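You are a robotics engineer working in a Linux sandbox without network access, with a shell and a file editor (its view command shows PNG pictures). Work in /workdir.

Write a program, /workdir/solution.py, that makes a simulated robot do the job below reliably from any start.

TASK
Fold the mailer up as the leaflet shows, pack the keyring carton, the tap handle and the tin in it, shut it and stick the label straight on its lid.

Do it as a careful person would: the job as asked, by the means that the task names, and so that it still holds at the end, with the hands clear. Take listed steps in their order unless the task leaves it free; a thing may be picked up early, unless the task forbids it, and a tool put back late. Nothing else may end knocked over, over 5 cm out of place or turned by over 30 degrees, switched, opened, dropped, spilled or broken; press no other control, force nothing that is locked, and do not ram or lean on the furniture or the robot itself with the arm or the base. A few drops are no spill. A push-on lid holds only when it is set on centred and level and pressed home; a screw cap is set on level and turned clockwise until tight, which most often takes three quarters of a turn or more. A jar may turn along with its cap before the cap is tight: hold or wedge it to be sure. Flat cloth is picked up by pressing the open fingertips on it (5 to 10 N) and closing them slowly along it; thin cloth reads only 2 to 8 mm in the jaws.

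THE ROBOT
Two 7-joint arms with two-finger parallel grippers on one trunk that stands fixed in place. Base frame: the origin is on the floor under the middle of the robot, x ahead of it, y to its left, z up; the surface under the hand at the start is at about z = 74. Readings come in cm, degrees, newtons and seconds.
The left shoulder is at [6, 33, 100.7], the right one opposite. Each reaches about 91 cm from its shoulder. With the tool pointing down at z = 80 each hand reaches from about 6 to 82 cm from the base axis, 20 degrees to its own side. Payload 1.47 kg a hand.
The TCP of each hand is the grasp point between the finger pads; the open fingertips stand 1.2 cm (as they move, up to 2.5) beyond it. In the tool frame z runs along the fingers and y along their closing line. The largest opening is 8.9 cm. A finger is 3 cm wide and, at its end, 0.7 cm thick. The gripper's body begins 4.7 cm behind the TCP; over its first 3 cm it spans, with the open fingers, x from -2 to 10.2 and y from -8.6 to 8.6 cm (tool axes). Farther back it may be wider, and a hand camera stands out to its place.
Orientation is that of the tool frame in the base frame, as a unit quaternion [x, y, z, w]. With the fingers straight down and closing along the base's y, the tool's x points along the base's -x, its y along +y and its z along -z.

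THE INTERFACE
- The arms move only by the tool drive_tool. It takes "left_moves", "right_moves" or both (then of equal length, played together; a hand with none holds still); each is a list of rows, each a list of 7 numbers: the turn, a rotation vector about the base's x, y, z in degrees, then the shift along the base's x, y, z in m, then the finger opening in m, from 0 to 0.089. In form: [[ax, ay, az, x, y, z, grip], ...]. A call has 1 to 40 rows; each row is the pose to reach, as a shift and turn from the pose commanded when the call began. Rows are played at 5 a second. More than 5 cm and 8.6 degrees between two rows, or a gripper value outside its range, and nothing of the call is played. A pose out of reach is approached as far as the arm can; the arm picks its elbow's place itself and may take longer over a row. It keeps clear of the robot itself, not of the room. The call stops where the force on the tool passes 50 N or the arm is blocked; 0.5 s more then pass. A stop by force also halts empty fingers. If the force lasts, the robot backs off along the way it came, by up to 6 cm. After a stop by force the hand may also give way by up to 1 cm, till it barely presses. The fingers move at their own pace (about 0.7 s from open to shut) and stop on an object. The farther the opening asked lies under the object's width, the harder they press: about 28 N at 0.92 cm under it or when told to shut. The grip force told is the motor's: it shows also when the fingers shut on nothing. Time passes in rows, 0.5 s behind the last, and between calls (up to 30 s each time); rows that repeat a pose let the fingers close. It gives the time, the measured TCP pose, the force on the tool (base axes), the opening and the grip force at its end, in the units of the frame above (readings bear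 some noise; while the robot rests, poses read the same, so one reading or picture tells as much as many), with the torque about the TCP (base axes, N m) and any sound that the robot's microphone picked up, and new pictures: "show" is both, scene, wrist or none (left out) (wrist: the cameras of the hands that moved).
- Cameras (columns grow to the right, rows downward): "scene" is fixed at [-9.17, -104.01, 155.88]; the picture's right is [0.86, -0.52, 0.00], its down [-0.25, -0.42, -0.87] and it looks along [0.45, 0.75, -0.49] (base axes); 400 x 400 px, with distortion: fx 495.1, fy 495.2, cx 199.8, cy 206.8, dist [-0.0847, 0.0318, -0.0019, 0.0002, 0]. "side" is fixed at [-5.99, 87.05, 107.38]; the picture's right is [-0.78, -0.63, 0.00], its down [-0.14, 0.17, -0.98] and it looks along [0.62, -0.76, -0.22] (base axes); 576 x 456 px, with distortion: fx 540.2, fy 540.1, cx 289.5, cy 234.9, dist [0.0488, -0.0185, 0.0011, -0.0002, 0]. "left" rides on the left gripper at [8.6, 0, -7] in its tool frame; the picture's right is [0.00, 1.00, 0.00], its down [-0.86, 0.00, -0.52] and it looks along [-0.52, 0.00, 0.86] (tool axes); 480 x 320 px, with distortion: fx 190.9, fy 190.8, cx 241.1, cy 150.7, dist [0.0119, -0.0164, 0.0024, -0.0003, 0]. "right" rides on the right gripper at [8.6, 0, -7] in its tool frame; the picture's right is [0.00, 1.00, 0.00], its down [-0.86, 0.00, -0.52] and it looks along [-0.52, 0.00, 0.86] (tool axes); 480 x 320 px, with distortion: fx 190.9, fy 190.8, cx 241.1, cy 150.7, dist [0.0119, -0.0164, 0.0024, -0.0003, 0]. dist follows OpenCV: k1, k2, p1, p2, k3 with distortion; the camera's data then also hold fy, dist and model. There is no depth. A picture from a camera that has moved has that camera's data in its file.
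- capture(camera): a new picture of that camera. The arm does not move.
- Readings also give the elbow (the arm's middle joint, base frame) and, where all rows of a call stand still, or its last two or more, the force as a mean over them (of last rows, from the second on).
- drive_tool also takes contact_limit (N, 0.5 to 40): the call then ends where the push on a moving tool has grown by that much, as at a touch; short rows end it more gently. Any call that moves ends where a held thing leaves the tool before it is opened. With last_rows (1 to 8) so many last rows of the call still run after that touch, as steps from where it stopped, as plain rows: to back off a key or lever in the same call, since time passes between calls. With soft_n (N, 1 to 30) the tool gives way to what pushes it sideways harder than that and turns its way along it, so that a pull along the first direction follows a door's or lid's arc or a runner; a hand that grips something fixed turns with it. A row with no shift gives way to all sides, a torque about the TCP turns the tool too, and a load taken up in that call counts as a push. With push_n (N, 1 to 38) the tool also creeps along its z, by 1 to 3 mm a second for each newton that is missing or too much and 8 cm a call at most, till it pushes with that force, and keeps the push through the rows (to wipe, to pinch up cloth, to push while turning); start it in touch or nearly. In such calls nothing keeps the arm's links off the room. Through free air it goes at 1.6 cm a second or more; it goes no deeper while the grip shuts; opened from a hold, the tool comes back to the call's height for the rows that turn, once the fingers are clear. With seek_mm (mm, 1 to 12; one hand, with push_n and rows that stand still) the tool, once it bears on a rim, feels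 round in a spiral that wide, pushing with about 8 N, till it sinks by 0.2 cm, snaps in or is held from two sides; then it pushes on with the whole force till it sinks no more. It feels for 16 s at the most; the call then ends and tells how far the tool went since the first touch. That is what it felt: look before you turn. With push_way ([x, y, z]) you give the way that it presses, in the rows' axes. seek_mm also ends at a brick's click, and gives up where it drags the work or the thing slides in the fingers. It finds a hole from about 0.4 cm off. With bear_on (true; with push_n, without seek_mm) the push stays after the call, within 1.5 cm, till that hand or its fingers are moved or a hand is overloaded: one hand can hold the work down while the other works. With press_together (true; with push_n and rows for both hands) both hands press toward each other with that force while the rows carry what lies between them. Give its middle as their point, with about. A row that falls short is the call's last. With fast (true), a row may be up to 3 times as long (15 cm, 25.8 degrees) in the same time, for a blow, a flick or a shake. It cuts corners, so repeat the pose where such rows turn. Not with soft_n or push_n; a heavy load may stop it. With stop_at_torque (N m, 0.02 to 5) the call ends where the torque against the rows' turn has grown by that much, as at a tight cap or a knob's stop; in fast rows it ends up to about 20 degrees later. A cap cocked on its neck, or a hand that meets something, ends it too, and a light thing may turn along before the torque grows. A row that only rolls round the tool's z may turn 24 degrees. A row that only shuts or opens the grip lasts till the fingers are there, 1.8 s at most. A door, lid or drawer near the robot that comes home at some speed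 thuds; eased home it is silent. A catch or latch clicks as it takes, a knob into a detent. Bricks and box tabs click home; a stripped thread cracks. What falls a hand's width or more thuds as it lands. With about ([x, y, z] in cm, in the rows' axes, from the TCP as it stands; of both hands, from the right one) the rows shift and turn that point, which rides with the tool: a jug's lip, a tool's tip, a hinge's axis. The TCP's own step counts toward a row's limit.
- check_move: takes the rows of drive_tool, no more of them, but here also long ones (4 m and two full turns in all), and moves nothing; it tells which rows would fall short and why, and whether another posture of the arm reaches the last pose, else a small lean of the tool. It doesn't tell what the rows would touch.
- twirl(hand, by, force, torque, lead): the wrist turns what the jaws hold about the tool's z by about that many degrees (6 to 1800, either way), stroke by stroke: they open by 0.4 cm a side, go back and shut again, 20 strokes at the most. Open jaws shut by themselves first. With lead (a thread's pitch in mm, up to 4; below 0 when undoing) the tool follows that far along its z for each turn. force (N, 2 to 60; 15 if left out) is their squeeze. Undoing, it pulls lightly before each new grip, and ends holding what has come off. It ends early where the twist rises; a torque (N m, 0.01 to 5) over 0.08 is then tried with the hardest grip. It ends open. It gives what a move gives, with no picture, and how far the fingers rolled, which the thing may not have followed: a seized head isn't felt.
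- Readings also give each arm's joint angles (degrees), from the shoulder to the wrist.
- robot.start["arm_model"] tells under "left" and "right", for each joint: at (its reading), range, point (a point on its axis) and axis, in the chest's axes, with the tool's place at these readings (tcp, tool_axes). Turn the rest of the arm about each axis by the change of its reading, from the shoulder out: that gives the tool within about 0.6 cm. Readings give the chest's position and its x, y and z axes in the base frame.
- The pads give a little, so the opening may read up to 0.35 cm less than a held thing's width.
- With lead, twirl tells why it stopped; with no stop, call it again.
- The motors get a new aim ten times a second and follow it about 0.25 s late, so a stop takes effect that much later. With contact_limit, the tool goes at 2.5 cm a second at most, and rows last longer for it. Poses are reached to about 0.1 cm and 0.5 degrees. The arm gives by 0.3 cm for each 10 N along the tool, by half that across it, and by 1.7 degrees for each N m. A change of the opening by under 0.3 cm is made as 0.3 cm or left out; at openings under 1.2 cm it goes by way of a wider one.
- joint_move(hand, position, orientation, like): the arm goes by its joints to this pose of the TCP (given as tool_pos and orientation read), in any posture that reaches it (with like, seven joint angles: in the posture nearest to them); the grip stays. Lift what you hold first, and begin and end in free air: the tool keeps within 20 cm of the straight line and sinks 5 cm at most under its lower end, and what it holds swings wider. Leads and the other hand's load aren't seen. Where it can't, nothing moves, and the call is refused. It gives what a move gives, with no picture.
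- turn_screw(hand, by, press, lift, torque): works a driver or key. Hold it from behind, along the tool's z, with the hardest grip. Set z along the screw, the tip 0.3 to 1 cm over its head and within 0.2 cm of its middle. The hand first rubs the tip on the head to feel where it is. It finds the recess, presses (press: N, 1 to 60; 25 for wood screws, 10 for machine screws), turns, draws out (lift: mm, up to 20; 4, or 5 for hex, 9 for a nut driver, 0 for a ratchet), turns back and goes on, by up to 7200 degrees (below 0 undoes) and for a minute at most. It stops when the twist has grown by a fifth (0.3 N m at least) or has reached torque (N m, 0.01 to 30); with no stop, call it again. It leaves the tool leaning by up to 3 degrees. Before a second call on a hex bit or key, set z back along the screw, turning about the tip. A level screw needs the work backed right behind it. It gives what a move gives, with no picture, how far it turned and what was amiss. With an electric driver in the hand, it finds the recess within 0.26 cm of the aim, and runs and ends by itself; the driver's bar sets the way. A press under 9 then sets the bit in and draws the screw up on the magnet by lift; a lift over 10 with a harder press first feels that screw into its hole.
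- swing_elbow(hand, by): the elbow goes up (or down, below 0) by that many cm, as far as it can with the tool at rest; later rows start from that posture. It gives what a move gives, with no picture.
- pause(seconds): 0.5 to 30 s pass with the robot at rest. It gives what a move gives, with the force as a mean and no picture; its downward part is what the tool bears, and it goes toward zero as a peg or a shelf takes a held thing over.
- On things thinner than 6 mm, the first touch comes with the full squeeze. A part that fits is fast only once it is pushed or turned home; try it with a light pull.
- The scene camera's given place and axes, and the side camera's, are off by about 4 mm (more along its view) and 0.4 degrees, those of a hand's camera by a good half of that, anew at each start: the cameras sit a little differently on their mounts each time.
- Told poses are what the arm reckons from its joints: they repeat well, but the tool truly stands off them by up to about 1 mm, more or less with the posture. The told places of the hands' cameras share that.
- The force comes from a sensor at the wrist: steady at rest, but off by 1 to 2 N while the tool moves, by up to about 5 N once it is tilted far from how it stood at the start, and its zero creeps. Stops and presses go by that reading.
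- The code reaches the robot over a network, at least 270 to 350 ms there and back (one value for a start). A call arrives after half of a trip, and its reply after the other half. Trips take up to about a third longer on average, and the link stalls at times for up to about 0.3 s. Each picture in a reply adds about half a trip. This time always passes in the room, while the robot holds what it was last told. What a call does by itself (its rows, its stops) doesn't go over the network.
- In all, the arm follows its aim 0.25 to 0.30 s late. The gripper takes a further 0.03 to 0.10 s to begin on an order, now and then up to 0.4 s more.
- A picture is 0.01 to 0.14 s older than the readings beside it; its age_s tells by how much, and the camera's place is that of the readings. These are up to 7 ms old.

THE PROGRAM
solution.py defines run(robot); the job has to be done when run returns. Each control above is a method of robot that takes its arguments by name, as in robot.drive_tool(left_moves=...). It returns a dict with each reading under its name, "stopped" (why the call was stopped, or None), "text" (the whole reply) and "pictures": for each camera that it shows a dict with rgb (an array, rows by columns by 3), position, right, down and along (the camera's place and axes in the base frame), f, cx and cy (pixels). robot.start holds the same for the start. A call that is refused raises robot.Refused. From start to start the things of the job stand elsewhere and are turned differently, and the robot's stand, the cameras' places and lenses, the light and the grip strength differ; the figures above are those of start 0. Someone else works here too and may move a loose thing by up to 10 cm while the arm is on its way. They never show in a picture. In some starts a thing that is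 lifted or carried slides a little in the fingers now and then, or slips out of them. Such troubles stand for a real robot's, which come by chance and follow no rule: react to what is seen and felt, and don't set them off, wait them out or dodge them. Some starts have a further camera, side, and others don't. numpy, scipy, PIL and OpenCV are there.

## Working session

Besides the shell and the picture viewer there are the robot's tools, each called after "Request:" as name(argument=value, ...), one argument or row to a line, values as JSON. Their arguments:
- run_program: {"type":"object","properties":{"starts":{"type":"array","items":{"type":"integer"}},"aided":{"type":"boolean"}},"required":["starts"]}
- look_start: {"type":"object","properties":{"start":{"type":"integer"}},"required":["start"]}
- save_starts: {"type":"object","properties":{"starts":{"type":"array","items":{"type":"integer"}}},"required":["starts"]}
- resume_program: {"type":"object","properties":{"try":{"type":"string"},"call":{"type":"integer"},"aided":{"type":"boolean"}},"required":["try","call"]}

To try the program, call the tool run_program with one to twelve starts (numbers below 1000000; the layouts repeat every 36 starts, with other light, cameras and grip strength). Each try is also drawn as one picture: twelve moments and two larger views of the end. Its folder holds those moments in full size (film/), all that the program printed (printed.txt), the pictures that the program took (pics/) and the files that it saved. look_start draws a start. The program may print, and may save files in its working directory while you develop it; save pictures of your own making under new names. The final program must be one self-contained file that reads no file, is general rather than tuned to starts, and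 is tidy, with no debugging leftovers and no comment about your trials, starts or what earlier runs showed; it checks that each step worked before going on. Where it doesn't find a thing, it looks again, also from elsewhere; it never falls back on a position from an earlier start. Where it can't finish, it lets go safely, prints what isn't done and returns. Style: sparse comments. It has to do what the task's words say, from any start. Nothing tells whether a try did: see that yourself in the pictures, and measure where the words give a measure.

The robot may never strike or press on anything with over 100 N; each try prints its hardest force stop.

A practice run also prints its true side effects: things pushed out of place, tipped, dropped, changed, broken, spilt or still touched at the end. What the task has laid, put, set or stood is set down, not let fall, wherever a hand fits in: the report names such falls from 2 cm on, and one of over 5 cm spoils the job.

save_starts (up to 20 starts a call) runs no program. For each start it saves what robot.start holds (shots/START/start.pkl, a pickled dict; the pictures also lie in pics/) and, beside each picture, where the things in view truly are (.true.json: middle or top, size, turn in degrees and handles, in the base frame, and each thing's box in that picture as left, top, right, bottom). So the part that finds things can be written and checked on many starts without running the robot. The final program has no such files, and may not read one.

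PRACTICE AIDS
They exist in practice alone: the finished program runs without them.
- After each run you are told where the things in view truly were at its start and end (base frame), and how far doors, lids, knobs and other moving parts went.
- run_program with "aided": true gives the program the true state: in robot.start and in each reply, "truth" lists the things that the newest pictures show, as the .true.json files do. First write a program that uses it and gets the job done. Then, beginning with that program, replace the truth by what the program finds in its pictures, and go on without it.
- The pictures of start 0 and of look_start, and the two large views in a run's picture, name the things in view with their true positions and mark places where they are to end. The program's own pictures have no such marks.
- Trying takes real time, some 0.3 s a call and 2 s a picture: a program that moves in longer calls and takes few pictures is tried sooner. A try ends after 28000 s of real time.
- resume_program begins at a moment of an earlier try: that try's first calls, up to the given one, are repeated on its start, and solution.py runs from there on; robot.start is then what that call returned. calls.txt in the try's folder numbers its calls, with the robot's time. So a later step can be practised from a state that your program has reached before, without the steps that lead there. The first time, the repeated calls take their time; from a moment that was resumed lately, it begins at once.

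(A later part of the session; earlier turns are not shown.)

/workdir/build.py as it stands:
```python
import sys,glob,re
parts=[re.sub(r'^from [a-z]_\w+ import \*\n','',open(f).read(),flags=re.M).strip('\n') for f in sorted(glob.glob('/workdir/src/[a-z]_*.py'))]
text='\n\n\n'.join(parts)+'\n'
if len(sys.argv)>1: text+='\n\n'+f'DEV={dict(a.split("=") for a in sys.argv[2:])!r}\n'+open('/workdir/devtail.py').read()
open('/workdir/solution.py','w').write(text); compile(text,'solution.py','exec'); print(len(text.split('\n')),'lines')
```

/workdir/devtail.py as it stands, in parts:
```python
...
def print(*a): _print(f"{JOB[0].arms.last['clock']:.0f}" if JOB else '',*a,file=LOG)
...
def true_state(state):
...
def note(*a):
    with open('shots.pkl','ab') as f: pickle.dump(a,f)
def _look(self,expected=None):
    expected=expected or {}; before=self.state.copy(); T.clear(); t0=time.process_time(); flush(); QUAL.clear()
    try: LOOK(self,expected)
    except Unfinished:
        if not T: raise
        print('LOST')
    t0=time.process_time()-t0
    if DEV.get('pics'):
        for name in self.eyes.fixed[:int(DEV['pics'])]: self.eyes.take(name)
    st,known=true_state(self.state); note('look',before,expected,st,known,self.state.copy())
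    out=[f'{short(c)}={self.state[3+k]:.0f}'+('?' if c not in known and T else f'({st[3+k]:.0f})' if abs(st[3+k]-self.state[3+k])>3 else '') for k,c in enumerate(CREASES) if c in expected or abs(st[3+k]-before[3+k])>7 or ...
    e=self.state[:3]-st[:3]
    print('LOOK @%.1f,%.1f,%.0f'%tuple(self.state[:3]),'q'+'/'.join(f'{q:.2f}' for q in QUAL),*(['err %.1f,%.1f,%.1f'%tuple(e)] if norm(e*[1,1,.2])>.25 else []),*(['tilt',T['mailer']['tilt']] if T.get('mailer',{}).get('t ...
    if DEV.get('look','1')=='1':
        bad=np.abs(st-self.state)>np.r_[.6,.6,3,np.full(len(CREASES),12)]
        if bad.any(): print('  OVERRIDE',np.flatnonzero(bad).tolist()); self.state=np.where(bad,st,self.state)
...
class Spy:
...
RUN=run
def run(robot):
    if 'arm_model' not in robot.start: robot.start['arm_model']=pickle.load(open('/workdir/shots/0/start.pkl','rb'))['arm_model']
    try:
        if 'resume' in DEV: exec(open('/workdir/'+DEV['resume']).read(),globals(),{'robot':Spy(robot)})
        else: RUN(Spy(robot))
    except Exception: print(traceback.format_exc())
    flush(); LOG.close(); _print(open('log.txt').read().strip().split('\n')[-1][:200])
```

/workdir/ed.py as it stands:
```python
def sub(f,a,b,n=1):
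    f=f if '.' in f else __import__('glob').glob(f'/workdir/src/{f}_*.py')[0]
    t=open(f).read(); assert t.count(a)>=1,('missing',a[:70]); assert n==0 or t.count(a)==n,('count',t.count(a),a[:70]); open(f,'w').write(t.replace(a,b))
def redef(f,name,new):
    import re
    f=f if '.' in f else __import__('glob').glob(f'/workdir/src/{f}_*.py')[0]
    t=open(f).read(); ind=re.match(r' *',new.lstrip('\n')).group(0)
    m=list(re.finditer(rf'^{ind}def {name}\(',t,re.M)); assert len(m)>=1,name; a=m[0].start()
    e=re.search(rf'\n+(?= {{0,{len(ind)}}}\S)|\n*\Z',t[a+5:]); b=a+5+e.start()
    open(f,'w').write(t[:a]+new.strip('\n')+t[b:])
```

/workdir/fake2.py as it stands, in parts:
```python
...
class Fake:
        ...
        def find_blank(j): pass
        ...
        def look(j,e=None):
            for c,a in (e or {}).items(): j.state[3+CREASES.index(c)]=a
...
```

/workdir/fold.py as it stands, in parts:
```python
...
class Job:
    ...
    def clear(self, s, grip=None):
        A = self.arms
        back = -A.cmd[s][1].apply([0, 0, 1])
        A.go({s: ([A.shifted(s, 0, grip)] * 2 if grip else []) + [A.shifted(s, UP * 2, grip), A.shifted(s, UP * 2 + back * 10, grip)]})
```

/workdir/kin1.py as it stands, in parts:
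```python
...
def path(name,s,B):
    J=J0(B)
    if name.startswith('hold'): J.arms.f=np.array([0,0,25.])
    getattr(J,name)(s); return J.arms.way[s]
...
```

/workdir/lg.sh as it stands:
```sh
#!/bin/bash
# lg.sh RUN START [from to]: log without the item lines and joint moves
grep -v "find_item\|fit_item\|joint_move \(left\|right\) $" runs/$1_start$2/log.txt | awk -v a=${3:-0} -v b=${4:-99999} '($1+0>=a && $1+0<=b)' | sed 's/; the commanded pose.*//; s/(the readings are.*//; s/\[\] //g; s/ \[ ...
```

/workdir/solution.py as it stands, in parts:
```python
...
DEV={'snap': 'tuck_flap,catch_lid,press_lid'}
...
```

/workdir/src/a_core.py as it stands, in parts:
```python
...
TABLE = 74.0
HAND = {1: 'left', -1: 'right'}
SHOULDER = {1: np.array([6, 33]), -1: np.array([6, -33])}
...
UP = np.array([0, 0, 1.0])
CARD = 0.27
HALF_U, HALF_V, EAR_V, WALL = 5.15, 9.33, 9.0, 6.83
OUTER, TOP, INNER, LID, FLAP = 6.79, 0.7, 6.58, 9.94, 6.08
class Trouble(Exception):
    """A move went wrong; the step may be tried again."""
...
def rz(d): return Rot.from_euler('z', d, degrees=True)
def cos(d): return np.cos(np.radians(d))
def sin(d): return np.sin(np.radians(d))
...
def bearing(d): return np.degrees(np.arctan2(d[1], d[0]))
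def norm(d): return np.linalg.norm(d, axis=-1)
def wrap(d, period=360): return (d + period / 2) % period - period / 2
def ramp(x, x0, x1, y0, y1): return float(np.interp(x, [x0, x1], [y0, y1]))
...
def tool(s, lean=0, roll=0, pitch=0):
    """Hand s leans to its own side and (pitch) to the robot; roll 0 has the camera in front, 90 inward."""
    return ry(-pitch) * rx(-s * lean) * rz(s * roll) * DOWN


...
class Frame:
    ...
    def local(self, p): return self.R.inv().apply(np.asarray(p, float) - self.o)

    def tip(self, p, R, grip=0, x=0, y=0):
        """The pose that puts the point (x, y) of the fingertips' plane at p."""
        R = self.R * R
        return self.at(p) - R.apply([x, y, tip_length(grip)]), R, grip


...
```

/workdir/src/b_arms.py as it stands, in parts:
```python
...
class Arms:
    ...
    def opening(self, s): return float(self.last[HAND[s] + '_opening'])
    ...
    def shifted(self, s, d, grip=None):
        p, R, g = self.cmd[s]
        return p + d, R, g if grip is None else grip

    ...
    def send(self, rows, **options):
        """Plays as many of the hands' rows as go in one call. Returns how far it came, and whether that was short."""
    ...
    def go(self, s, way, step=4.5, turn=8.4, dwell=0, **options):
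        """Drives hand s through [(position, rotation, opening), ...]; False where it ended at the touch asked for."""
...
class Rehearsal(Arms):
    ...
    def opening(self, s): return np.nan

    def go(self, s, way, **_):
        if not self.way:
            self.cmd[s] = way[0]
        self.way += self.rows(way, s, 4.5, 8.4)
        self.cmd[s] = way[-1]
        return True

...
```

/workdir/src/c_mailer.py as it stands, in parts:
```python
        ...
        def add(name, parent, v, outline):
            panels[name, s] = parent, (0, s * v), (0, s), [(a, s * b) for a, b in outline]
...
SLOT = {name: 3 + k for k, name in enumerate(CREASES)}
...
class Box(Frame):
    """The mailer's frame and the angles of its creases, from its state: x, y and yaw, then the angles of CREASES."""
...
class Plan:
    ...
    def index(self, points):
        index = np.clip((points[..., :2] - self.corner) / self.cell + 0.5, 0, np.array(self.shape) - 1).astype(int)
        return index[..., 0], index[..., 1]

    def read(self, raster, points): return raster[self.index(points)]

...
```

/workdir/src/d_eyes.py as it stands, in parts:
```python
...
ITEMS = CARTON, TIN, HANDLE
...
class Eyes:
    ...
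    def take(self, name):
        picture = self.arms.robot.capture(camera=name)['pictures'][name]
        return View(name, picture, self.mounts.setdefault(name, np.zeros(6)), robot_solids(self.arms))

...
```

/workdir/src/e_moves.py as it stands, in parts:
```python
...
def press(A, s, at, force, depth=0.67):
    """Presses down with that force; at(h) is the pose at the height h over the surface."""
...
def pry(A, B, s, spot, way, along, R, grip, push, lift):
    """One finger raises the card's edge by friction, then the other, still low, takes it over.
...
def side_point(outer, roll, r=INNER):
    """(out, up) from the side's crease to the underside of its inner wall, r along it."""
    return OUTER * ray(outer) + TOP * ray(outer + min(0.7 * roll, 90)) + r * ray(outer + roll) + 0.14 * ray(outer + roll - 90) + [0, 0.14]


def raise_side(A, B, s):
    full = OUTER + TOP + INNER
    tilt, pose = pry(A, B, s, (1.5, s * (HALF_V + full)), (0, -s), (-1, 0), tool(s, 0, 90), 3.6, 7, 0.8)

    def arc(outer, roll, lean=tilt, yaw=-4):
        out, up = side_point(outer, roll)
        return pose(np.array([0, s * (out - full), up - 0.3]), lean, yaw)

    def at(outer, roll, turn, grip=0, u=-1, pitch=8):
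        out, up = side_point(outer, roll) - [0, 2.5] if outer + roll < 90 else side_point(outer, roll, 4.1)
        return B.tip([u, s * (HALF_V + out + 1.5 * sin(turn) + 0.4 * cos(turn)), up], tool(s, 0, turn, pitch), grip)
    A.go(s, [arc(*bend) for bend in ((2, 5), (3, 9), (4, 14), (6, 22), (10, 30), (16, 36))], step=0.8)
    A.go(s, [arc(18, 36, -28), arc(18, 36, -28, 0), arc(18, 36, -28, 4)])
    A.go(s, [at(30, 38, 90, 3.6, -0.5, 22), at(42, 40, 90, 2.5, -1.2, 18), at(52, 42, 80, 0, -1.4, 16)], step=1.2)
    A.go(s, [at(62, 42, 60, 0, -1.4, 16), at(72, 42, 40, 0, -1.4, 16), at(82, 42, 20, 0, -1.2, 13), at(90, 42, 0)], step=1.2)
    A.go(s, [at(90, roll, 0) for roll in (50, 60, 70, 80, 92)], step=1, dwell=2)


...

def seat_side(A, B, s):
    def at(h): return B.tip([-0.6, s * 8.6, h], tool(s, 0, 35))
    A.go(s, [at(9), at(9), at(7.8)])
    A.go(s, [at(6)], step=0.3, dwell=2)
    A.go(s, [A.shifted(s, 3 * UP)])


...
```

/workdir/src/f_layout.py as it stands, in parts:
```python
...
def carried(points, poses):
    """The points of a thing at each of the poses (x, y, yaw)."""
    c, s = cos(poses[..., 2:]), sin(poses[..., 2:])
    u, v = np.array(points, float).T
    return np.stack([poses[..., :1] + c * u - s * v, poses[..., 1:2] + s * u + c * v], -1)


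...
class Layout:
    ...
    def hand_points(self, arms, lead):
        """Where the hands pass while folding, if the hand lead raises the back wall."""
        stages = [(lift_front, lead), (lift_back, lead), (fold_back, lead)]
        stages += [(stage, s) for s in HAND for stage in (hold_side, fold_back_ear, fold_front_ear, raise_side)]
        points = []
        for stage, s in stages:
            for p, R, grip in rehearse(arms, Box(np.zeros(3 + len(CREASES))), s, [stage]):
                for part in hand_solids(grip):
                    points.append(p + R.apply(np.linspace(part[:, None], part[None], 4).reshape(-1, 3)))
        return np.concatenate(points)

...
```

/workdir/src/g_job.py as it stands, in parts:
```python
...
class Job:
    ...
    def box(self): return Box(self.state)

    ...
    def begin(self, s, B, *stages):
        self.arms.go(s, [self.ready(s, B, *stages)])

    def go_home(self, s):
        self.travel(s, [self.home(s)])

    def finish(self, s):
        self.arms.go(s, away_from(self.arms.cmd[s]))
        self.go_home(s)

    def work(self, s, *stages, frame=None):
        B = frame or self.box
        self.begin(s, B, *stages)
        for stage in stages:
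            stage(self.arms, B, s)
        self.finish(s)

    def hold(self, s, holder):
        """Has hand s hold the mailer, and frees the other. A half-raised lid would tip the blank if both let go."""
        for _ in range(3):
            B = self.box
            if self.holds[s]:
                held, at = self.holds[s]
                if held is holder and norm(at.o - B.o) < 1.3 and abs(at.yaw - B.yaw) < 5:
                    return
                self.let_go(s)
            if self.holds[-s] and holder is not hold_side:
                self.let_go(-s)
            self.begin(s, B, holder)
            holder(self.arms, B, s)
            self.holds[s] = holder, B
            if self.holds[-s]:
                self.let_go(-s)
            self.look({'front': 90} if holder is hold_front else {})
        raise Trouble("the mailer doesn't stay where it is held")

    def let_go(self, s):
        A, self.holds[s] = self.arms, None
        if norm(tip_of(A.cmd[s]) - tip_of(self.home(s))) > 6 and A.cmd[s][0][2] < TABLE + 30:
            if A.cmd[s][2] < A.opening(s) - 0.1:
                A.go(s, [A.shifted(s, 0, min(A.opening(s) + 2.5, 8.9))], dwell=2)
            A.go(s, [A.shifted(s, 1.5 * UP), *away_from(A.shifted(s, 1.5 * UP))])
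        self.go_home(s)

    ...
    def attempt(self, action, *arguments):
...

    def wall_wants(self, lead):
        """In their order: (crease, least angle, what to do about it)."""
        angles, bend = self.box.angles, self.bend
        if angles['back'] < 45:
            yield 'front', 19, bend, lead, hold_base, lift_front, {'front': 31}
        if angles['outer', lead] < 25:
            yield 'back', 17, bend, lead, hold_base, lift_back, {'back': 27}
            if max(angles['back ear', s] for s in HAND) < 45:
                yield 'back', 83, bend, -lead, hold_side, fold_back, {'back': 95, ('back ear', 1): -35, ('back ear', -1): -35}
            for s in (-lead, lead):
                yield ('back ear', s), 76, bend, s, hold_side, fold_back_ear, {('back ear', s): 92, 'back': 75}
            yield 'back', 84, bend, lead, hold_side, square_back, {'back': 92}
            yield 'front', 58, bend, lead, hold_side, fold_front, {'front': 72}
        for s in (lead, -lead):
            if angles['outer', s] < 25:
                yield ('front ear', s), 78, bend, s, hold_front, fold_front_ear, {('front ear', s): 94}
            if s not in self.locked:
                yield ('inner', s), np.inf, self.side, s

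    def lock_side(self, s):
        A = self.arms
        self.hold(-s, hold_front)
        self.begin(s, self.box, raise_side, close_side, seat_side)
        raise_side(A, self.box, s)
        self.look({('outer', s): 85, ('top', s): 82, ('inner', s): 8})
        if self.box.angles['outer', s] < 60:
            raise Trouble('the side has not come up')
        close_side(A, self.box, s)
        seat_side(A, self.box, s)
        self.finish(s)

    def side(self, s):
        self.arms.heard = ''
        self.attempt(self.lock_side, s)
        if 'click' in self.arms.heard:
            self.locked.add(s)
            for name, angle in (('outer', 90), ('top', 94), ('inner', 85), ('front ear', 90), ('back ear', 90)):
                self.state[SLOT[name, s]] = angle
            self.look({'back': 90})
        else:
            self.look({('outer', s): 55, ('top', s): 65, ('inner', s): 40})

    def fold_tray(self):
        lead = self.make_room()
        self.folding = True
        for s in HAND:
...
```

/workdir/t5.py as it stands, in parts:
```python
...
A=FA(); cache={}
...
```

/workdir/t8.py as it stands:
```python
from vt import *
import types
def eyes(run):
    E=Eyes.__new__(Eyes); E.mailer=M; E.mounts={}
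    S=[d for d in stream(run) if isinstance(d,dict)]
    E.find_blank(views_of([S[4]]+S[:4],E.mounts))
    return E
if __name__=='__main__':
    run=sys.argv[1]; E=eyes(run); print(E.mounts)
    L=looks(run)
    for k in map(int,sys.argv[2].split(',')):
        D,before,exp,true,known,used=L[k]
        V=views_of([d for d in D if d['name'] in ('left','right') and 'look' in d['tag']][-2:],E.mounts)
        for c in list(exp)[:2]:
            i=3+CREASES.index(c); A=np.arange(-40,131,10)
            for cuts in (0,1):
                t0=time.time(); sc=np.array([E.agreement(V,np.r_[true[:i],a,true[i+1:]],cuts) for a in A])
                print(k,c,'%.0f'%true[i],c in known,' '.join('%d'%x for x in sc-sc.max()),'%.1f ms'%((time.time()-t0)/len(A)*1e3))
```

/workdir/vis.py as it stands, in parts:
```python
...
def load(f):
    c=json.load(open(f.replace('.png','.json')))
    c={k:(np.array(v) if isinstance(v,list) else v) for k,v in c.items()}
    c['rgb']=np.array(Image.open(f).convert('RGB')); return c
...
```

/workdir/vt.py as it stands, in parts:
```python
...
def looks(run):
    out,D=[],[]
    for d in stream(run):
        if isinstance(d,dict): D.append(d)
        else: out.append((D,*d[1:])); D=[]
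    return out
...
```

```bash
cd /workdir && W=190 ./lg.sh 050 60 330 | grep -v label | head -24; echo; W=190 ./lg.sh 050 71 420 | grep -v label | head -34
```

```text
338   fold_front_ear L 0,0,0 2,0,0 0,0,0
341 LOOK @46.7,0.4,3 q0.84 err -0.1,-0.3,0.3 LFE=87(91)
375   raise_side L 0,0,0 -2,1,7 -1,9,6 -1,7,1 -1,5,0 -1,4,0 1,2,0 1,2,1 -1,1,1 -1,1,1 0,0,2
375 LOOK @46.7,0.7,3 q0.86 LOW=91 LWT=86(81) LIW=8(11)
390   close_side L 0,0,1 0,6,6 2,-2,3g1.8 0,0,0
395   seat_side L 0,0,0 -6,5,27 0,0,0
397 LOOK @46.8,0.4,3 q0.82 err -0.1,-0.4,0.4 LOW=40? LWT=54? LIW=46?
430   raise_side L 0,0,0 -2,2,11 -1,4,6 0,0,1 0,0,0 0,0,0 0,0,-1 0,0,0 0,0,0 0,0,0 0,0,0
430 LOOK @46.7,0.7,3 q0.82 err -0.2,-0.1,0.2 LOW=40(43) LWT=54? LIW=46
430 Trouble: the side has not come up
443 LOOK @47.0,0.4,5 q0.93 err -0.3,-0.2,0.2 LOW=42 LWT=59(54) LIW=38(46)
453   hold_front R -2,0,3g0.3 -4,-2,16g0.3
453 LOOK @47.0,0.2,6 q0.81 err 0.0,-0.3,0.5 FW=89
487   raise_side L 0,0,0 -2,1,7 0,4,6 0,0,0 0,0,0 0,0,0 0,0,0 0,0,0 0,0,0 0,0,0 0,0,0
487 LOOK @46.9,0.5,5 q0.79 LOW=38(43) LWT=62? LIW=40(46)
487 Trouble: the side has not come up
500 LOOK @47.4,0.3,7 q0.93 err -0.3,-0.2,0.3 LOW=43 LWT=56 LIW=40(45)
511   hold_front R 0,0,3g0.3 -3,-2,16g0.3
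511 LOOK @47.5,0.1,7 q0.83 err -0.0,-0.3,0.2 FW=88
542   raise_side L 0,0,0 -2,2,11 -1,4,7 -1,0,1 0,0,0 0,0,0 -1,0,-1 0,0,0 0,0,0 0,0,0 0,0,0
542 LOOK @47.3,0.6,7 q0.76 LOW=44 LWT=49? LIW=42(45)
542 Trouble: the side has not come up
555 LOOK @47.8,0.2,8 q0.93 err -0.3,-0.2,0.2 LOW=43 LWT=51 LIW=43

421 LOOK @50.1,-6.8,353 q0.80 err -0.3,-0.2,-0.1 FW=74(71)
437   hold_front L -1,1,3g0.3 -3,4,13g0.3
437 LOOK @50.1,-6.6,353 q0.78 FW=89
452   fold_front_ear R -1,1,0 1,1,1 0,1,0
455 LOOK @50.3,-6.6,353 q0.77 RFE=89
490   raise_side R -1,1,0 -1,-1,5 0,-5,6 1,-4,0 0,-5,0 0,-3,-1 0,-2,0 1,-2,2 0,-1,1 0,-1,0 1,0,2
490 LOOK @50.5,-6.8,353 q0.94 err 0.1,-0.4,0.4 ROW=90 RWT=87(84) RIW=11
505   close_side R 0,0,1 1,1,1 -2,1,4g1.0 1,0,0
510   seat_side R 0,0,0 -7,-7,25* 0,0,0
512 LOOK @50.6,-6.8,353 q0.79 err 0.3,-0.1,-0.1 BW=94(90)
528   hold_front R 1,-1,0g0.3 0,-3,10g0.3
528 LOOK @50.5,-7.0,353 q0.92 err -0.1,-0.3,0.8 FW=89
544   fold_front_ear L 0,0,0 3,1,0 1,0,0
546 LOOK @50.5,-6.9,353 q0.92 err -0.1,-0.2,-0.0 LFE=89
576   raise_side L 1,0,1 -2,0,4 0,7,6 1,7,1 0,5,0 1,5,0 1,1,0 0,2,1 0,1,1 0,0,1 1,0,1
576 LOOK @50.5,-6.8,353 q0.91 LOW=91 LWT=108(84) LIW=-14(10)
576   OVERRIDE [8, 9]
591   close_side L 1,0,1 1,4,5 2,-1,1g2.2 1,1,0
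596   seat_side L 0,0,0 -8,3,24 0,0,0
598 LOOK @50.6,-7.0,353 q0.89 err -0.1,-0.3,0.6 LOW=47? LWT=53? LIW=40?
630   raise_side L 0,0,0 -3,1,8 -1,4,7 0,1,2 0,0,0 0,0,0 0,1,0 0,1,1 0,0,0 0,0,1 0,0,0
630 LOOK @50.6,-6.8,353 q0.84 LOW=48? LWT=54? LIW=40(37)
630 Trouble: the side has not come up
642 LOOK @50.6,-6.9,353 q0.93 err -0.1,-0.2,0.0 LOW=49 LWT=54 LIW=40(37)
652   hold_front R 1,-1,0g0.3 0,-2,8g0.3
652 LOOK @50.6,-6.9,353 q0.90 err -0.1,-0.3,0.5 FW=89
681   raise_side L 0,1,0 -4,1,10 -1,4,7 -1,0,3 0,0,0 0,0,0 0,0,0 0,-1,0 0,0,0 -1,0,0 0,0,0
681 LOOK @50.6,-6.6,353 q0.87 LOW=48? LWT=54? LIW=40(37)
681 Trouble: the side has not come up
694 LOOK @50.6,-6.7,352 q0.93 LOW=49 LWT=55 LIW=39
703   hold_front R 1,-1,0g0.3 1,-1,8g0.3
703 LOOK @50.6,-6.7,352 q0.90 FW=89
733   raise_side L 0,0,0 -4,1,12 0,4,8 1,2,4 0,0,2 0,0,1 1,0,-1 0,-1,0 0,0,0 0,0,0 0,0,0
733 LOOK @50.6,-6.5,352 q0.85 LOW=48? LWT=54? LIW=40(37)
```

```bash
cd /workdir && W=190 ./lg.sh 050 39 | grep -v "label\|slide" | head -44; echo; W=190 ./lg.sh 050 45 | grep -v "label\|slide"; for s in 60 71; do W=190 ./lg.sh 050 $s 0 420 | grep "GOAL\|BLANK\|DRAG\|OVERR\|Trouble\|STOP\|SHORT"; done
```

```text
11 BLANK [57.5, 13.1, 26.1] err [-0.2, 0.1, 0.1]
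11   OVERRIDE item
11   OVERRIDE item
11 GOAL [48.0, 7.5, 0.0] 1 edge 40.75
11 DRAG tap handle [64.0, 55.5]
39 DRAG tin [67.0, 39.0]
60 DRAG keyring carton [58.0, 46.5]
118 BLANK [52.8, 8.6, 17.6] err [-0.2, 0.1, -0.4]
157 BLANK [50.7, 7.4, 12.3] err [-0.3, 0.1, -0.0]
194 BLANK [49.5, 7.1, 8.0] err [-0.3, 0.0, -0.3]
233 BLANK [48.9, 7.2, 5.0] err [-0.2, 0.1, -0.2]
240 BLANK [49.2, 7.1, 5.0] err [0.1, 0.0, -0.2]
252   hold_base R 0,0,0 -2,-2,10g4.3 -7,-5,28
252 LOOK @49.3,7.1,5 q0.99
281   lift_front L 0,0,0 0,0,0 -8,0,3 -7,-1,-1 -6,-2,-1 -7,-1,-1 -3,1,0 0,0,0
283 LOOK @49.9,7.3,6 q0.99 FW=32
315   lift_back L 0,0,0 -1,0,4 6,2,3 6,2,0 3,3,0 6,2,0 1,0,0 0,0,0
318 LOOK @49.8,7.3,6 q0.96 BW=24
332   hold_side L 0,0,0 -2,1,25 -3,1,25
337 LOOK @49.8,7.3,6 q0.98 L=8(1)
351   STOP stopped in row 3 (right hand): the force on the tool passed its limit at 50 N 
352 Trouble: stopped in row 3 (right hand): the force on the tool passed its limit at 50 N 
354   fold_back R -4,0,6
368 LOOK @49.8,7.2,6 q1.00 BW=24? LBE=3 RBE=1
380   hold_side L 0,0,0 -4,1,20 -4,2,25
380 LOOK @49.9,7.3,6 q0.98 L=8(1)
391   STOP stopped in row 3 (right hand): the force on the tool passed its limit at 50 N 
392 Trouble: stopped in row 3 (right hand): the force on the tool passed its limit at 50 N 
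395   fold_back R 0,0,1
402 LOOK @49.8,7.3,6 q1.00 BW=24? LBE=2 RBE=1
414   hold_side L 0,0,0 -4,2,22 -4,1,23
414 LOOK @49.9,7.3,6 q0.98
420   STOP stopped in row 3 (right hand): the force on the tool passed its limit at 50 N 
422 Trouble: stopped in row 3 (right hand): the force on the tool passed its limit at 50 N 
424   fold_back R -1,-1,3
432 LOOK @49.9,7.2,6 q1.00 BW=23? LBE=2 RBE=1
445   hold_side L 0,0,0 -2,1,20 -2,1,25
445 LOOK @50.0,7.3,6 q0.98 L=8(0)
452   STOP stopped in row 3 (right hand): the force on the tool passed its limit at 50 N 
453 Trouble: stopped in row 3 (right hand): the force on the tool passed its limit at 50 N 
455   fold_back R 0,0,1
465 LOOK @49.9,7.1,6 q1.00 BW=23? LBE=2 RBE=1

11 BLANK [69.0, 0.6, 199.6] err [0.1, 0.1, -0.4]
11   OVERRIDE item
11   OVERRIDE item
11   OVERRIDE item
11 GOAL [51.0, 15.0, 5.0] 1 edge 45.75
11 DRAG keyring carton [65.5, 45.0]
37 DRAG tin [55.0, 49.5]
58 DRAG tap handle [56.5, 42.0]
79 DRAG tin [53.5, 49.5]
141 BLANK [68.9, 7.4, 223.9] err [0.0, -0.1, -0.1]
184 BLANK [67.8, 12.9, 246.2] err [0.1, -0.1, 0.2]
226 BLANK [66.0, 16.8, 266.1] err [0.0, -0.1, 0.1]
270 BLANK [63.1, 19.1, 287.5] err [0.1, -0.0, 0.1]
270 DRAG keyring carton [64.0, 54.0]
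336 BLANK [60.9, 19.6, 304.9] err [0.0, -0.1, -0.1]
381 BLANK [57.1, 18.7, 327.3] err [0.0, 0.0, -0.2]
422 BLANK [55.0, 17.2, 340.5] err [0.0, 0.0, -0.1]
462 BLANK [53.5, 16.3, 349.6] err [0.0, 0.0, -0.4]
462 DRAG tap handle [67.0, 45.0]
525 BLANK [52.3, 15.3, 356.9] err [0.0, -0.0, -0.1]
525 DRAG tap handle [67.0, 45.0]
12 BLANK [45.9, 0.4, 2.2] err [-0.1, -0.1, 0.1]
12   OVERRIDE item
12   OVERRIDE item
12 GOAL [45.0, 1.5, 0.0] 1 edge 35.75
12 DRAG tin [56.5, 28.5]
35 DRAG keyring carton [67.0, 24.0]
61 BLANK [45.9, 0.3, 2.1] err [-0.2, -0.2, -0.0]
11 BLANK [55.9, -13.1, 348.1] err [-0.1, -0.2, 0.1]
11   OVERRIDE item
11 GOAL [49.0, -6.0, -5.0] -1 edge 40.75
11 DRAG tap handle [61.0, 24.0]
33 DRAG tin [46.0, 28.5]
53 DRAG keyring carton [67.0, 34.5]
115 BLANK [51.8, -8.2, 351.5] err [-0.1, -0.1, -0.5]
150 BLANK [50.1, -6.7, 353.6] err [-0.1, -0.1, -0.3]
186 BLANK [49.4, -6.2, 354.3] err [-0.1, -0.1, -0.2]
192 BLANK [49.4, -6.3, 354.4] err [-0.1, -0.2, -0.1]
277   STOP stopped in row 4 (left hand): the held thing left the tool
```

View /workdir/runs/050_start39/film.png

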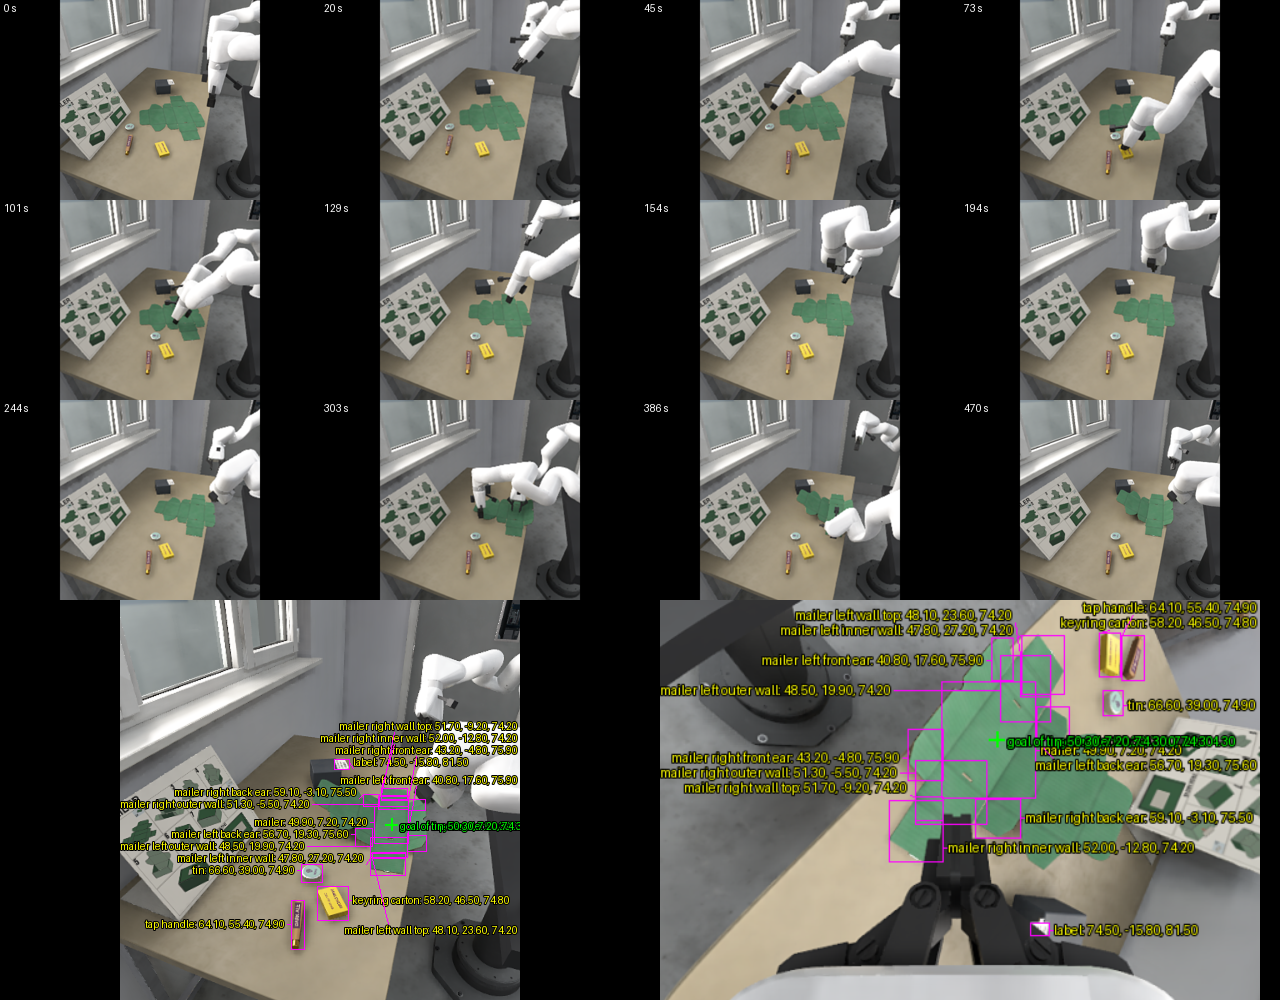

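```bash
cd /workdir && head -3 runs/050_start71/calls.txt; awk '{print}' runs/050_start71/calls.txt | grep -n "" | sed -n '288,312p' | cut -c1-120; grep -n "def ticket" -A12 dev.py; grep -h -B1 "OVERRIDE item" runs/050_start*/log.txt | grep item | grep -v OVERR | cut -c1-100
```

```text
1 3.2 s drive_tool
2 6.4 s drive_tool
3 6.7 s capture
288:288 570.8 s drive_tool
289:289 574.0 s drive_tool
290:290 576.3 s drive_tool
291:291 576.6 s capture
292:292 577.1 s capture
293:293 581.0 s drive_tool
294:294 584.0 s drive_tool
295:295 586.7 s drive_tool
296:296 588.3 s drive_tool
297:297 590.6 s drive_tool
298:298 593.0 s drive_tool
299:299 594.2 s drive_tool
300:300 595.6 s drive_tool
301:301 597.8 s drive_tool
302:302 598.1 s capture
303:303 598.6 s capture
304:304 602.5 s drive_tool
305:305 605.0 s drive_tool
306:306 606.9 s drive_tool
307:307 608.7 s drive_tool
308:308 611.2 s drive_tool
309:309 613.2 s drive_tool
310:310 615.2 s drive_tool
311:311 616.5 s drive_tool
312:312 619.8 s drive_tool
100:def ticket(tag):
101-    k=0
102-    while True:
103-        try: os.makedirs(f'/tmp/tickets/{tag}_{k}'); return k
104-        except FileExistsError: k+=1
105-def brief(b,tag='',h=('left','right')):
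106-    r=b.last; a=' '.join(f'{short(n)}={v}' for n,v in sorted(angles(r).items()) if v!=0); m=truth(r).get('mailer')
107-    print(f"{r['clock']:.0f} {tag}",*[x[0].upper()+','.join(f'{v:.0f}' for v in b.force(x)) for x in h],a,(f"@{m['centre'][0]},{m['centre'][1]},{m['yaw']+90:.0f},t{m['tilt']}" if m else ''))
11   find_item tap handle 0.25 @63.5,19.0,0 off 11.0,-13.3,-118
11   find_item keyring carton 0.31 @82.8,36.6,18 off 22.1,-9.4,70
11   find_item tap handle 0.15 @46.4,27.0,297 off -31.4,-22.0,8
11   find_item keyring carton 0.54 @76.2,37.4,18 off 1.2,-1.7,-81
11   find_item tin 0.36 @50.5,-16.2,0 off -5.2,-50.4,0
11   find_item tap handle 0.14 @55.4,21.8,54 off -0.4,-0.1,5
12   find_item keyring carton 0.35 @73.8,19.0,153 off -0.5,-0.4,4
12   find_item tap handle 0.18 @75.8,20.2,153 off 26.8,-15.0,136
11   find_item tap handle 0.44 @55.5,21.8,279 off 0.1,-0.4,-6
```

```bash
cd /workdir && python3 - <<'E'
from ed import *
t=open('src/e_moves.py').read()
a=t.index('def raise_side('); b=t.index('def seat_side(')
t=t[:a]+'''def side_bends(B, s): return B.angles['outer', s], B.angles['top', s] + B.angles['inner', s]


def lift_side(A, B, s):
    full = OUTER + TOP + INNER
    tilt, pose = pry(A, B, s, (1.5, s * (HALF_V + full)), (0, -s), (-1, 0), tool(s, 0, 90), 3.6, 7, 0.8)

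    def arc(outer, roll, lean=tilt, yaw=-4):
        out, up = side_point(outer, roll)
        return pose(np.array([0, s * (out - full), up - 0.3]), lean, yaw)
    A.go(s, [arc(*bend) for bend in ((2, 5), (3, 9), (4, 14), (6, 22), (10, 30), (16, 36))], step=0.8)
    A.go(s, [arc(18, 36, -28), arc(18, 36, -28, 0), arc(18, 36, -28, 4)])
    A.go(s, [on_side(B, s, 30, 38, grip=3.6, u=-0.5, pitch=22), on_side(B, s, 42, 40, grip=2.5, u=-1.2, pitch=18)], step=1.2)


def on_side(B, s, outer, roll, back=0, grip=0, u=-1.4, pitch=16):
    """The fingers push the side's edge, later its face; they turn their broad side to it as it comes up."""
    turn = ramp(outer, 47, 90, 90, 0)
    out, up = side_point(outer, roll) - [0, 2.5] if outer + roll < 90 else side_point(outer, roll, 4.1)
    return B.tip([u, s * (HALF_V + out + back + 1.5 * sin(turn) + 0.4 * cos(turn)), up], tool(s, 0, turn, pitch), grip)


def roll_side(A, B, s):
    """Stands the outer wall up and lays the inner wall over the box."""
    outer, roll = side_bends(B, s)
    if outer + roll > 40:
        A.go(s, [on_side(B, s, min(outer, 47), roll, 2)])
    roll = max(roll, 42)
    A.go(s, [on_side(B, s, a, roll) for a in (52, 62, 72)] + [on_side(B, s, 82, roll, u=-1.2, pitch=13)], step=1.2)
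    A.go(s, [on_side(B, s, 90, a, u=-1, pitch=8) for a in np.linspace(roll, 92, 6)], step=1, dwell=2)
    A.go(s, [side_jaw(B, s, *side_point(90, 82, 4.1), grip) for grip in (0, 1.5, 3, 4.5, 6, 7.2)], step=1.5, dwell=3)
    A.go(s, [side_jaw(B, s, -4.5, h, grip) for h, grip in ((5.5, 7.2), (5.5, 7.2), (5.2, 6))], step=0.8)


def side_jaw(B, s, v, h, grip, finger=-1, lean=0):
    """The inner (-1) or the outer finger at (v, h) from the side's crease, all leaning out about that crease."""
    return B.tip([-0.6, s * (HALF_V + v * cos(lean) + h * sin(lean)), h * cos(lean) - v * sin(lean)], tool(s, lean, 0, 7), grip, y=s * finger * grip / 2)


def right_side(A, B, s):
    """Straddles a rolled side that has sprung back, and stands it up again."""
    lean = float(np.clip(90 - side_bends(B, s)[0], 0, 48))
    A.go(s, [side_jaw(B, s, 1.6, h, 6.3, 1, lean) for h in (11, 8, 6.5, 5.8)], step=1.5)
    A.go(s, [side_jaw(B, s, 0.3, 5.5, 5.5, 1, a) for a in np.linspace(lean, 0, 8)], step=1)


def close_side(A, B, s):
    """Pinches the inner wall down against the outer."""
    A.go(s, [side_jaw(B, s, *place) for place in ((-4.5, 4.8, 5), (-4.3, 4, 4.5), (-3.9, 2.8, 4.1))], step=0.8, dwell=1)
    A.go(s, [side_jaw(B, s, 0.14, 2.8, grip, 1) for grip in (3.5, 3, 2.5, 2, 1.5)])
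    for _ in range(5):
        A.go(s, [(*side_jaw(B, s, 0.14, 2.8, 1, 1)[:2], 0)], dwell=6)
        if not A.opening(s) > 1.1:
            break
    if A.opening(s) < 0.6:
        raise Trouble('the side is not between the fingers')
    A.go(s, [A.shifted(s, 0, 2.5), A.shifted(s, 0, 2.5), A.shifted(s, UP * 6.5, 2.5)])


'''+t[b:]
open('src/e_moves.py','w').write(t)
sub('f',"fold_front_ear, raise_side)]","fold_front_ear, lift_side)]")
redef('g','lock_side','''
    def lock_side(self, s):
        self.hold(-s, hold_front)
        outer, roll = side_bends(self.box, s)
        rise = [right_side] if outer > 25 and roll > 75 else [roll_side] if outer + roll > 40 else [lift_side, roll_side]
        self.work(s, *rise, close_side, seat_side)
''')
redef('g','side','''
    def side(self, s):
        """The tab clicks into its slot; without that hold the side springs back."""
        self.arms.heard, stood = '', self.box.angles['outer', s] > 84
        self.attempt(self.lock_side, s)
        if 'click' not in self.arms.heard:
            self.look({('outer', s): 50, ('top', s): 55, ('inner', s): 48})
            if not stood or self.box.angles['outer', s] < 84:
                return
        self.locked.add(s)
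        for name, angle in (('outer', 90), ('top', 94), ('inner', 85), ('front ear', 90), ('back ear', 90)):
            self.state[SLOT[name, s]] = angle
        self.look({'back': 90})
''')
redef('g','wall_wants','''
    def wall_wants(self, lead):
        """In their order: (crease, least angle, what to do about it)."""
        angles, bend = self.box.angles, self.bend
        if angles['back'] < 45:
            yield 'front', 19, bend, lead, hold_base, lift_front, {'front': 31}
        if angles['outer', -lead] < 25:
            yield 'back', 16, bend, lead, hold_base, lift_back, {'back': 25}
            if max(angles['back ear', s] for s in HAND) < 45:
                yield 'back', 83, bend, lead, hold_side, fold_back, {'back': 95, ('back ear', 1): -30, ('back ear', -1): -30}
            for s in (lead, -lead):
                yield ('back ear', s), 76, bend, s, hold_side, fold_back_ear, {('back ear', s): 90, 'back': 75}
            yield 'back', 84, bend, -lead, hold_side, square_back, {'back': 92}
            yield 'front', 58, bend, -lead, hold_side, fold_front, {'front': 72}
        for s in (-lead, lead):
            if angles['outer', s] < 25:
                yield ('front ear', s), 78, bend, s, hold_front, fold_front_ear, {('front ear', s): 92}
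            if s not in self.locked:
                yield ('inner', s), np.inf, self.side, s
''')
sub('g',"""                    return
                self.let_go(s)
""","""                    return
                if held is hold_base and holder is hold_side:
                    self.hold(-s, hold_side)
                else:
                    self.let_go(s)
""")
t=open('devtail.py').read()
t=t.replace("note('look',before,expected,st,known,self.state.copy())","note('look',before,expected,st,known,self.state.copy()); save(self)")
t=t.replace("QUAL=[]\n","""QUAL=[]
def save(job):
    fr=lambda F: F and (F.o,F.yaw)
    with open('jobs.pkl','ab') as f: pickle.dump(dict(clock=job.arms.last['clock'],state=job.state,mounts=job.eyes.mounts,edge=job.edge,label=fr(job.label),locked=job.locked,
        items={i.name:fr(F) for i,F in job.items.items()},holds={s:h and (h[0].__name__,np.r_[h[1].o[:2],h[1].yaw]) for s,h in job.holds.items()},grips={s:job.arms.cmd[s][2] for s in HAND}),f)
def revive(robot,run):
    f=open(f'/workdir/runs/{run}/jobs.pkl','rb'); d=None
    while True:
        try: e=pickle.load(f)
        except EOFError: break
        if d is None or e['clock']<=robot.start['clock']+1: d=e
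    job=Job(robot); fr=lambda x: x and Frame(x[0],x[1],x[0][2]); job.eyes.fixed=['scene']
    job.state,job.eyes.mounts,job.edge,job.label,job.locked,job.folding=d['state'],d['mounts'],d['edge'],fr(d['label']),d['locked'],True
    job.items={i:fr(d['items'][i.name]) for i in ITEMS if i.name in d['items']}
    job.holds={s:h and (globals()[h[0]],Box(np.r_[h[1],np.zeros(16)])) for s,h in d['holds'].items()}
    for s in HAND: job.arms.cmd[s]=(*job.arms.cmd[s][:2],d['grips'][s])
    return job
def ticket(tag):
    import os
    for k in range(999):
        try: os.makedirs(f'/tmp/tickets/{tag}_{k}'); return k
        except FileExistsError: pass
""")
t=t.replace("exec(open('/workdir/'+DEV['resume']).read(),globals(),{'robot':Spy(robot)})","globals()['robot']=Spy(robot); exec(open('/workdir/'+DEV['resume']).read(),globals())")
open('devtail.py','w').write(t)
E
cat > mkjob.py <<'E'
from t8 import *
# jobs.pkl for runs made before it was saved: RUN:holder hand
for run in ('050_start71','050_start60','050_start36'):
    E=eyes(run); f=open(f'runs/{run}/jobs.pkl','wb')
    for D,before,exp,true,known,used in looks(run):
        d=D[-1]; holds={s:('hold_front',used[:3]) if d['pose'][s][0][2]<TABLE+9 and d['pose'][s][2]<0.5 and Box(used).local(d['pose'][s][0])[0]<-4 else None for s in HAND}
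        pickle.dump(dict(clock=d['clock'],state=true,mounts=E.mounts,edge=35,label=None,locked={-1} if run[-2:]=='71' else set(),items={},holds=holds,grips={s:0 for s in HAND}),f)
E
python3 mkjob.py
cat > exp.py <<'E'
def slides():
    job=Job(robot); A=job.arms; k0=ticket('sl1')
    for s in HAND: job.go_home(s)
    def pose():
        T.clear(); job.eyes.take('scene'); st,known=true_state(job.state)
        if 'pose' not in known: job.eyes.take('left'); job.eyes.take('right'); st,known=true_state(job.state)
        job.state=st; return st[:3].copy()
    job.state=np.zeros(19); job.find_blank(); pose()
    V=[dict(),dict(force=16),dict(force=25,step=2.8),dict(force=3.5,step=0.7),dict(step=0.45),dict(r=19),dict(pitch=0,x=0),dict(grip=6),dict(push=8),dict(follow=1),dict(r=14,force=16,step=2.8),dict(pitch=0,x=0,grip=6,follow=1),dict(r=5),dict(pitch=30),dict(roll=90,pitch=25,x=0)]
    for j in range(6):
        v=V[(k0*3+j)%len(V)]; p0=pose(); turn=-25 if wrap(p0[2]-wrap(p0[2],180)*0)>0 else 25
        force,step,r,grip=v.get('force',8),v.get('step',1.4),v.get('r',10),v.get('grip',0)
        poses=p0+np.linspace(0,[0,0,turn],int(25*0.25/step)+3); paths={s:np.c_[carried([(0,r*s)],poses)[:,0],np.full(len(poses),TABLE+CARD)] for s in HAND}
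        def stage(A,path,s,press_only=False):
            away=path[:,:2]-SHOULDER[s]
            F,R=Frame(path[0],bearing(away[0]+away[-1]),path[0,2]),tool(s,0,v.get('roll',180),v.get('pitch',ramp(norm(away).max(),35,78,5,35)))
            press(A,s,lambda h: F.tip([0,0,h],R,grip,x=v.get('x',-1.5)),force,force/24)
        try:
            for s in HAND: job.begin(s,paths[s],stage)
            for s in HAND: stage(A,paths[s],s)
            f0=[A.force(s).round(0).tolist() for s in HAND]; p1=pose()
            rows={s:[(A.cmd[s][0]+q-paths[s][0],rz((P[2]-p0[2])*v.get('follow',0))*A.cmd[s][1],grip) for q,P in zip(paths[s][1:],poses[1:])] for s in HAND}
            A.send(rows,**(dict(push_n=v['push'],push_way=[0,0,-1]) if 'push' in v else {}))
            f1=[A.force(s).round(0).tolist() for s in HAND]; p2=pose()
            print('RES',v,'pressed',(p1-p0).round(1).tolist(),'got %.2f'%((p2-p1)[2]/turn),(p2-p1)[:2].round(1).tolist(),f0,f1)
        except (Trouble,robot.Refused) as e: print('RES',v,e)
        for s in HAND: A.go(s,[A.shifted(s,UP*10)])
def sides(run):
    job=revive(robot,run); A=job.arms; k=ticket('sd1'+run); s=1
    if run[-2:]=='71' and k==0:
        B=job.box; A.heard=''
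        A.go(s, [side_jaw(B, s, *side_point(90, 82, 4.1), grip) for grip in (0, 1.5, 3, 4.5, 6, 7.2)], step=1.5, dwell=3)
        A.go(s, [side_jaw(B, s, -4.5, h, grip) for h, grip in ((5.5, 7.2), (5.5, 7.2), (5.2, 6))], step=0.8)
        close_side(A,B,s); seat_side(A,B,s); job.finish(s); print('heard',A.heard); job.look({('outer',1):90})
    else:
        job.let_go(1); job.look({('outer',1):50,('top',1):50,('inner',1):20})
        for _ in range(2):
            if 1 not in job.locked: job.side(1)
if robot.start['clock']<1: slides()
else: sides('050_start71' if robot.start['right_tool_pos'][1]<-5 else '050_start60')
E
python3 build.py dev resume=exp.py; tail -1 runs/050_start60/calls.txt; python3 fake2.py 0 3 & python3 fake2.py 9 35; wait
```

```text
1892 lines
273 560.1 s drive_tool
0 T866 jm20 cpu15 (30, 20) (30, 0) {}
9 T968 jm16 cpu18 (30, 0) {}
3 T821 jm13 cpu12 (30, 0) {'dragL': (-2, 'fast')}
35 T875 jm19 cpu16 (88, 60) (88, 0) {}
```

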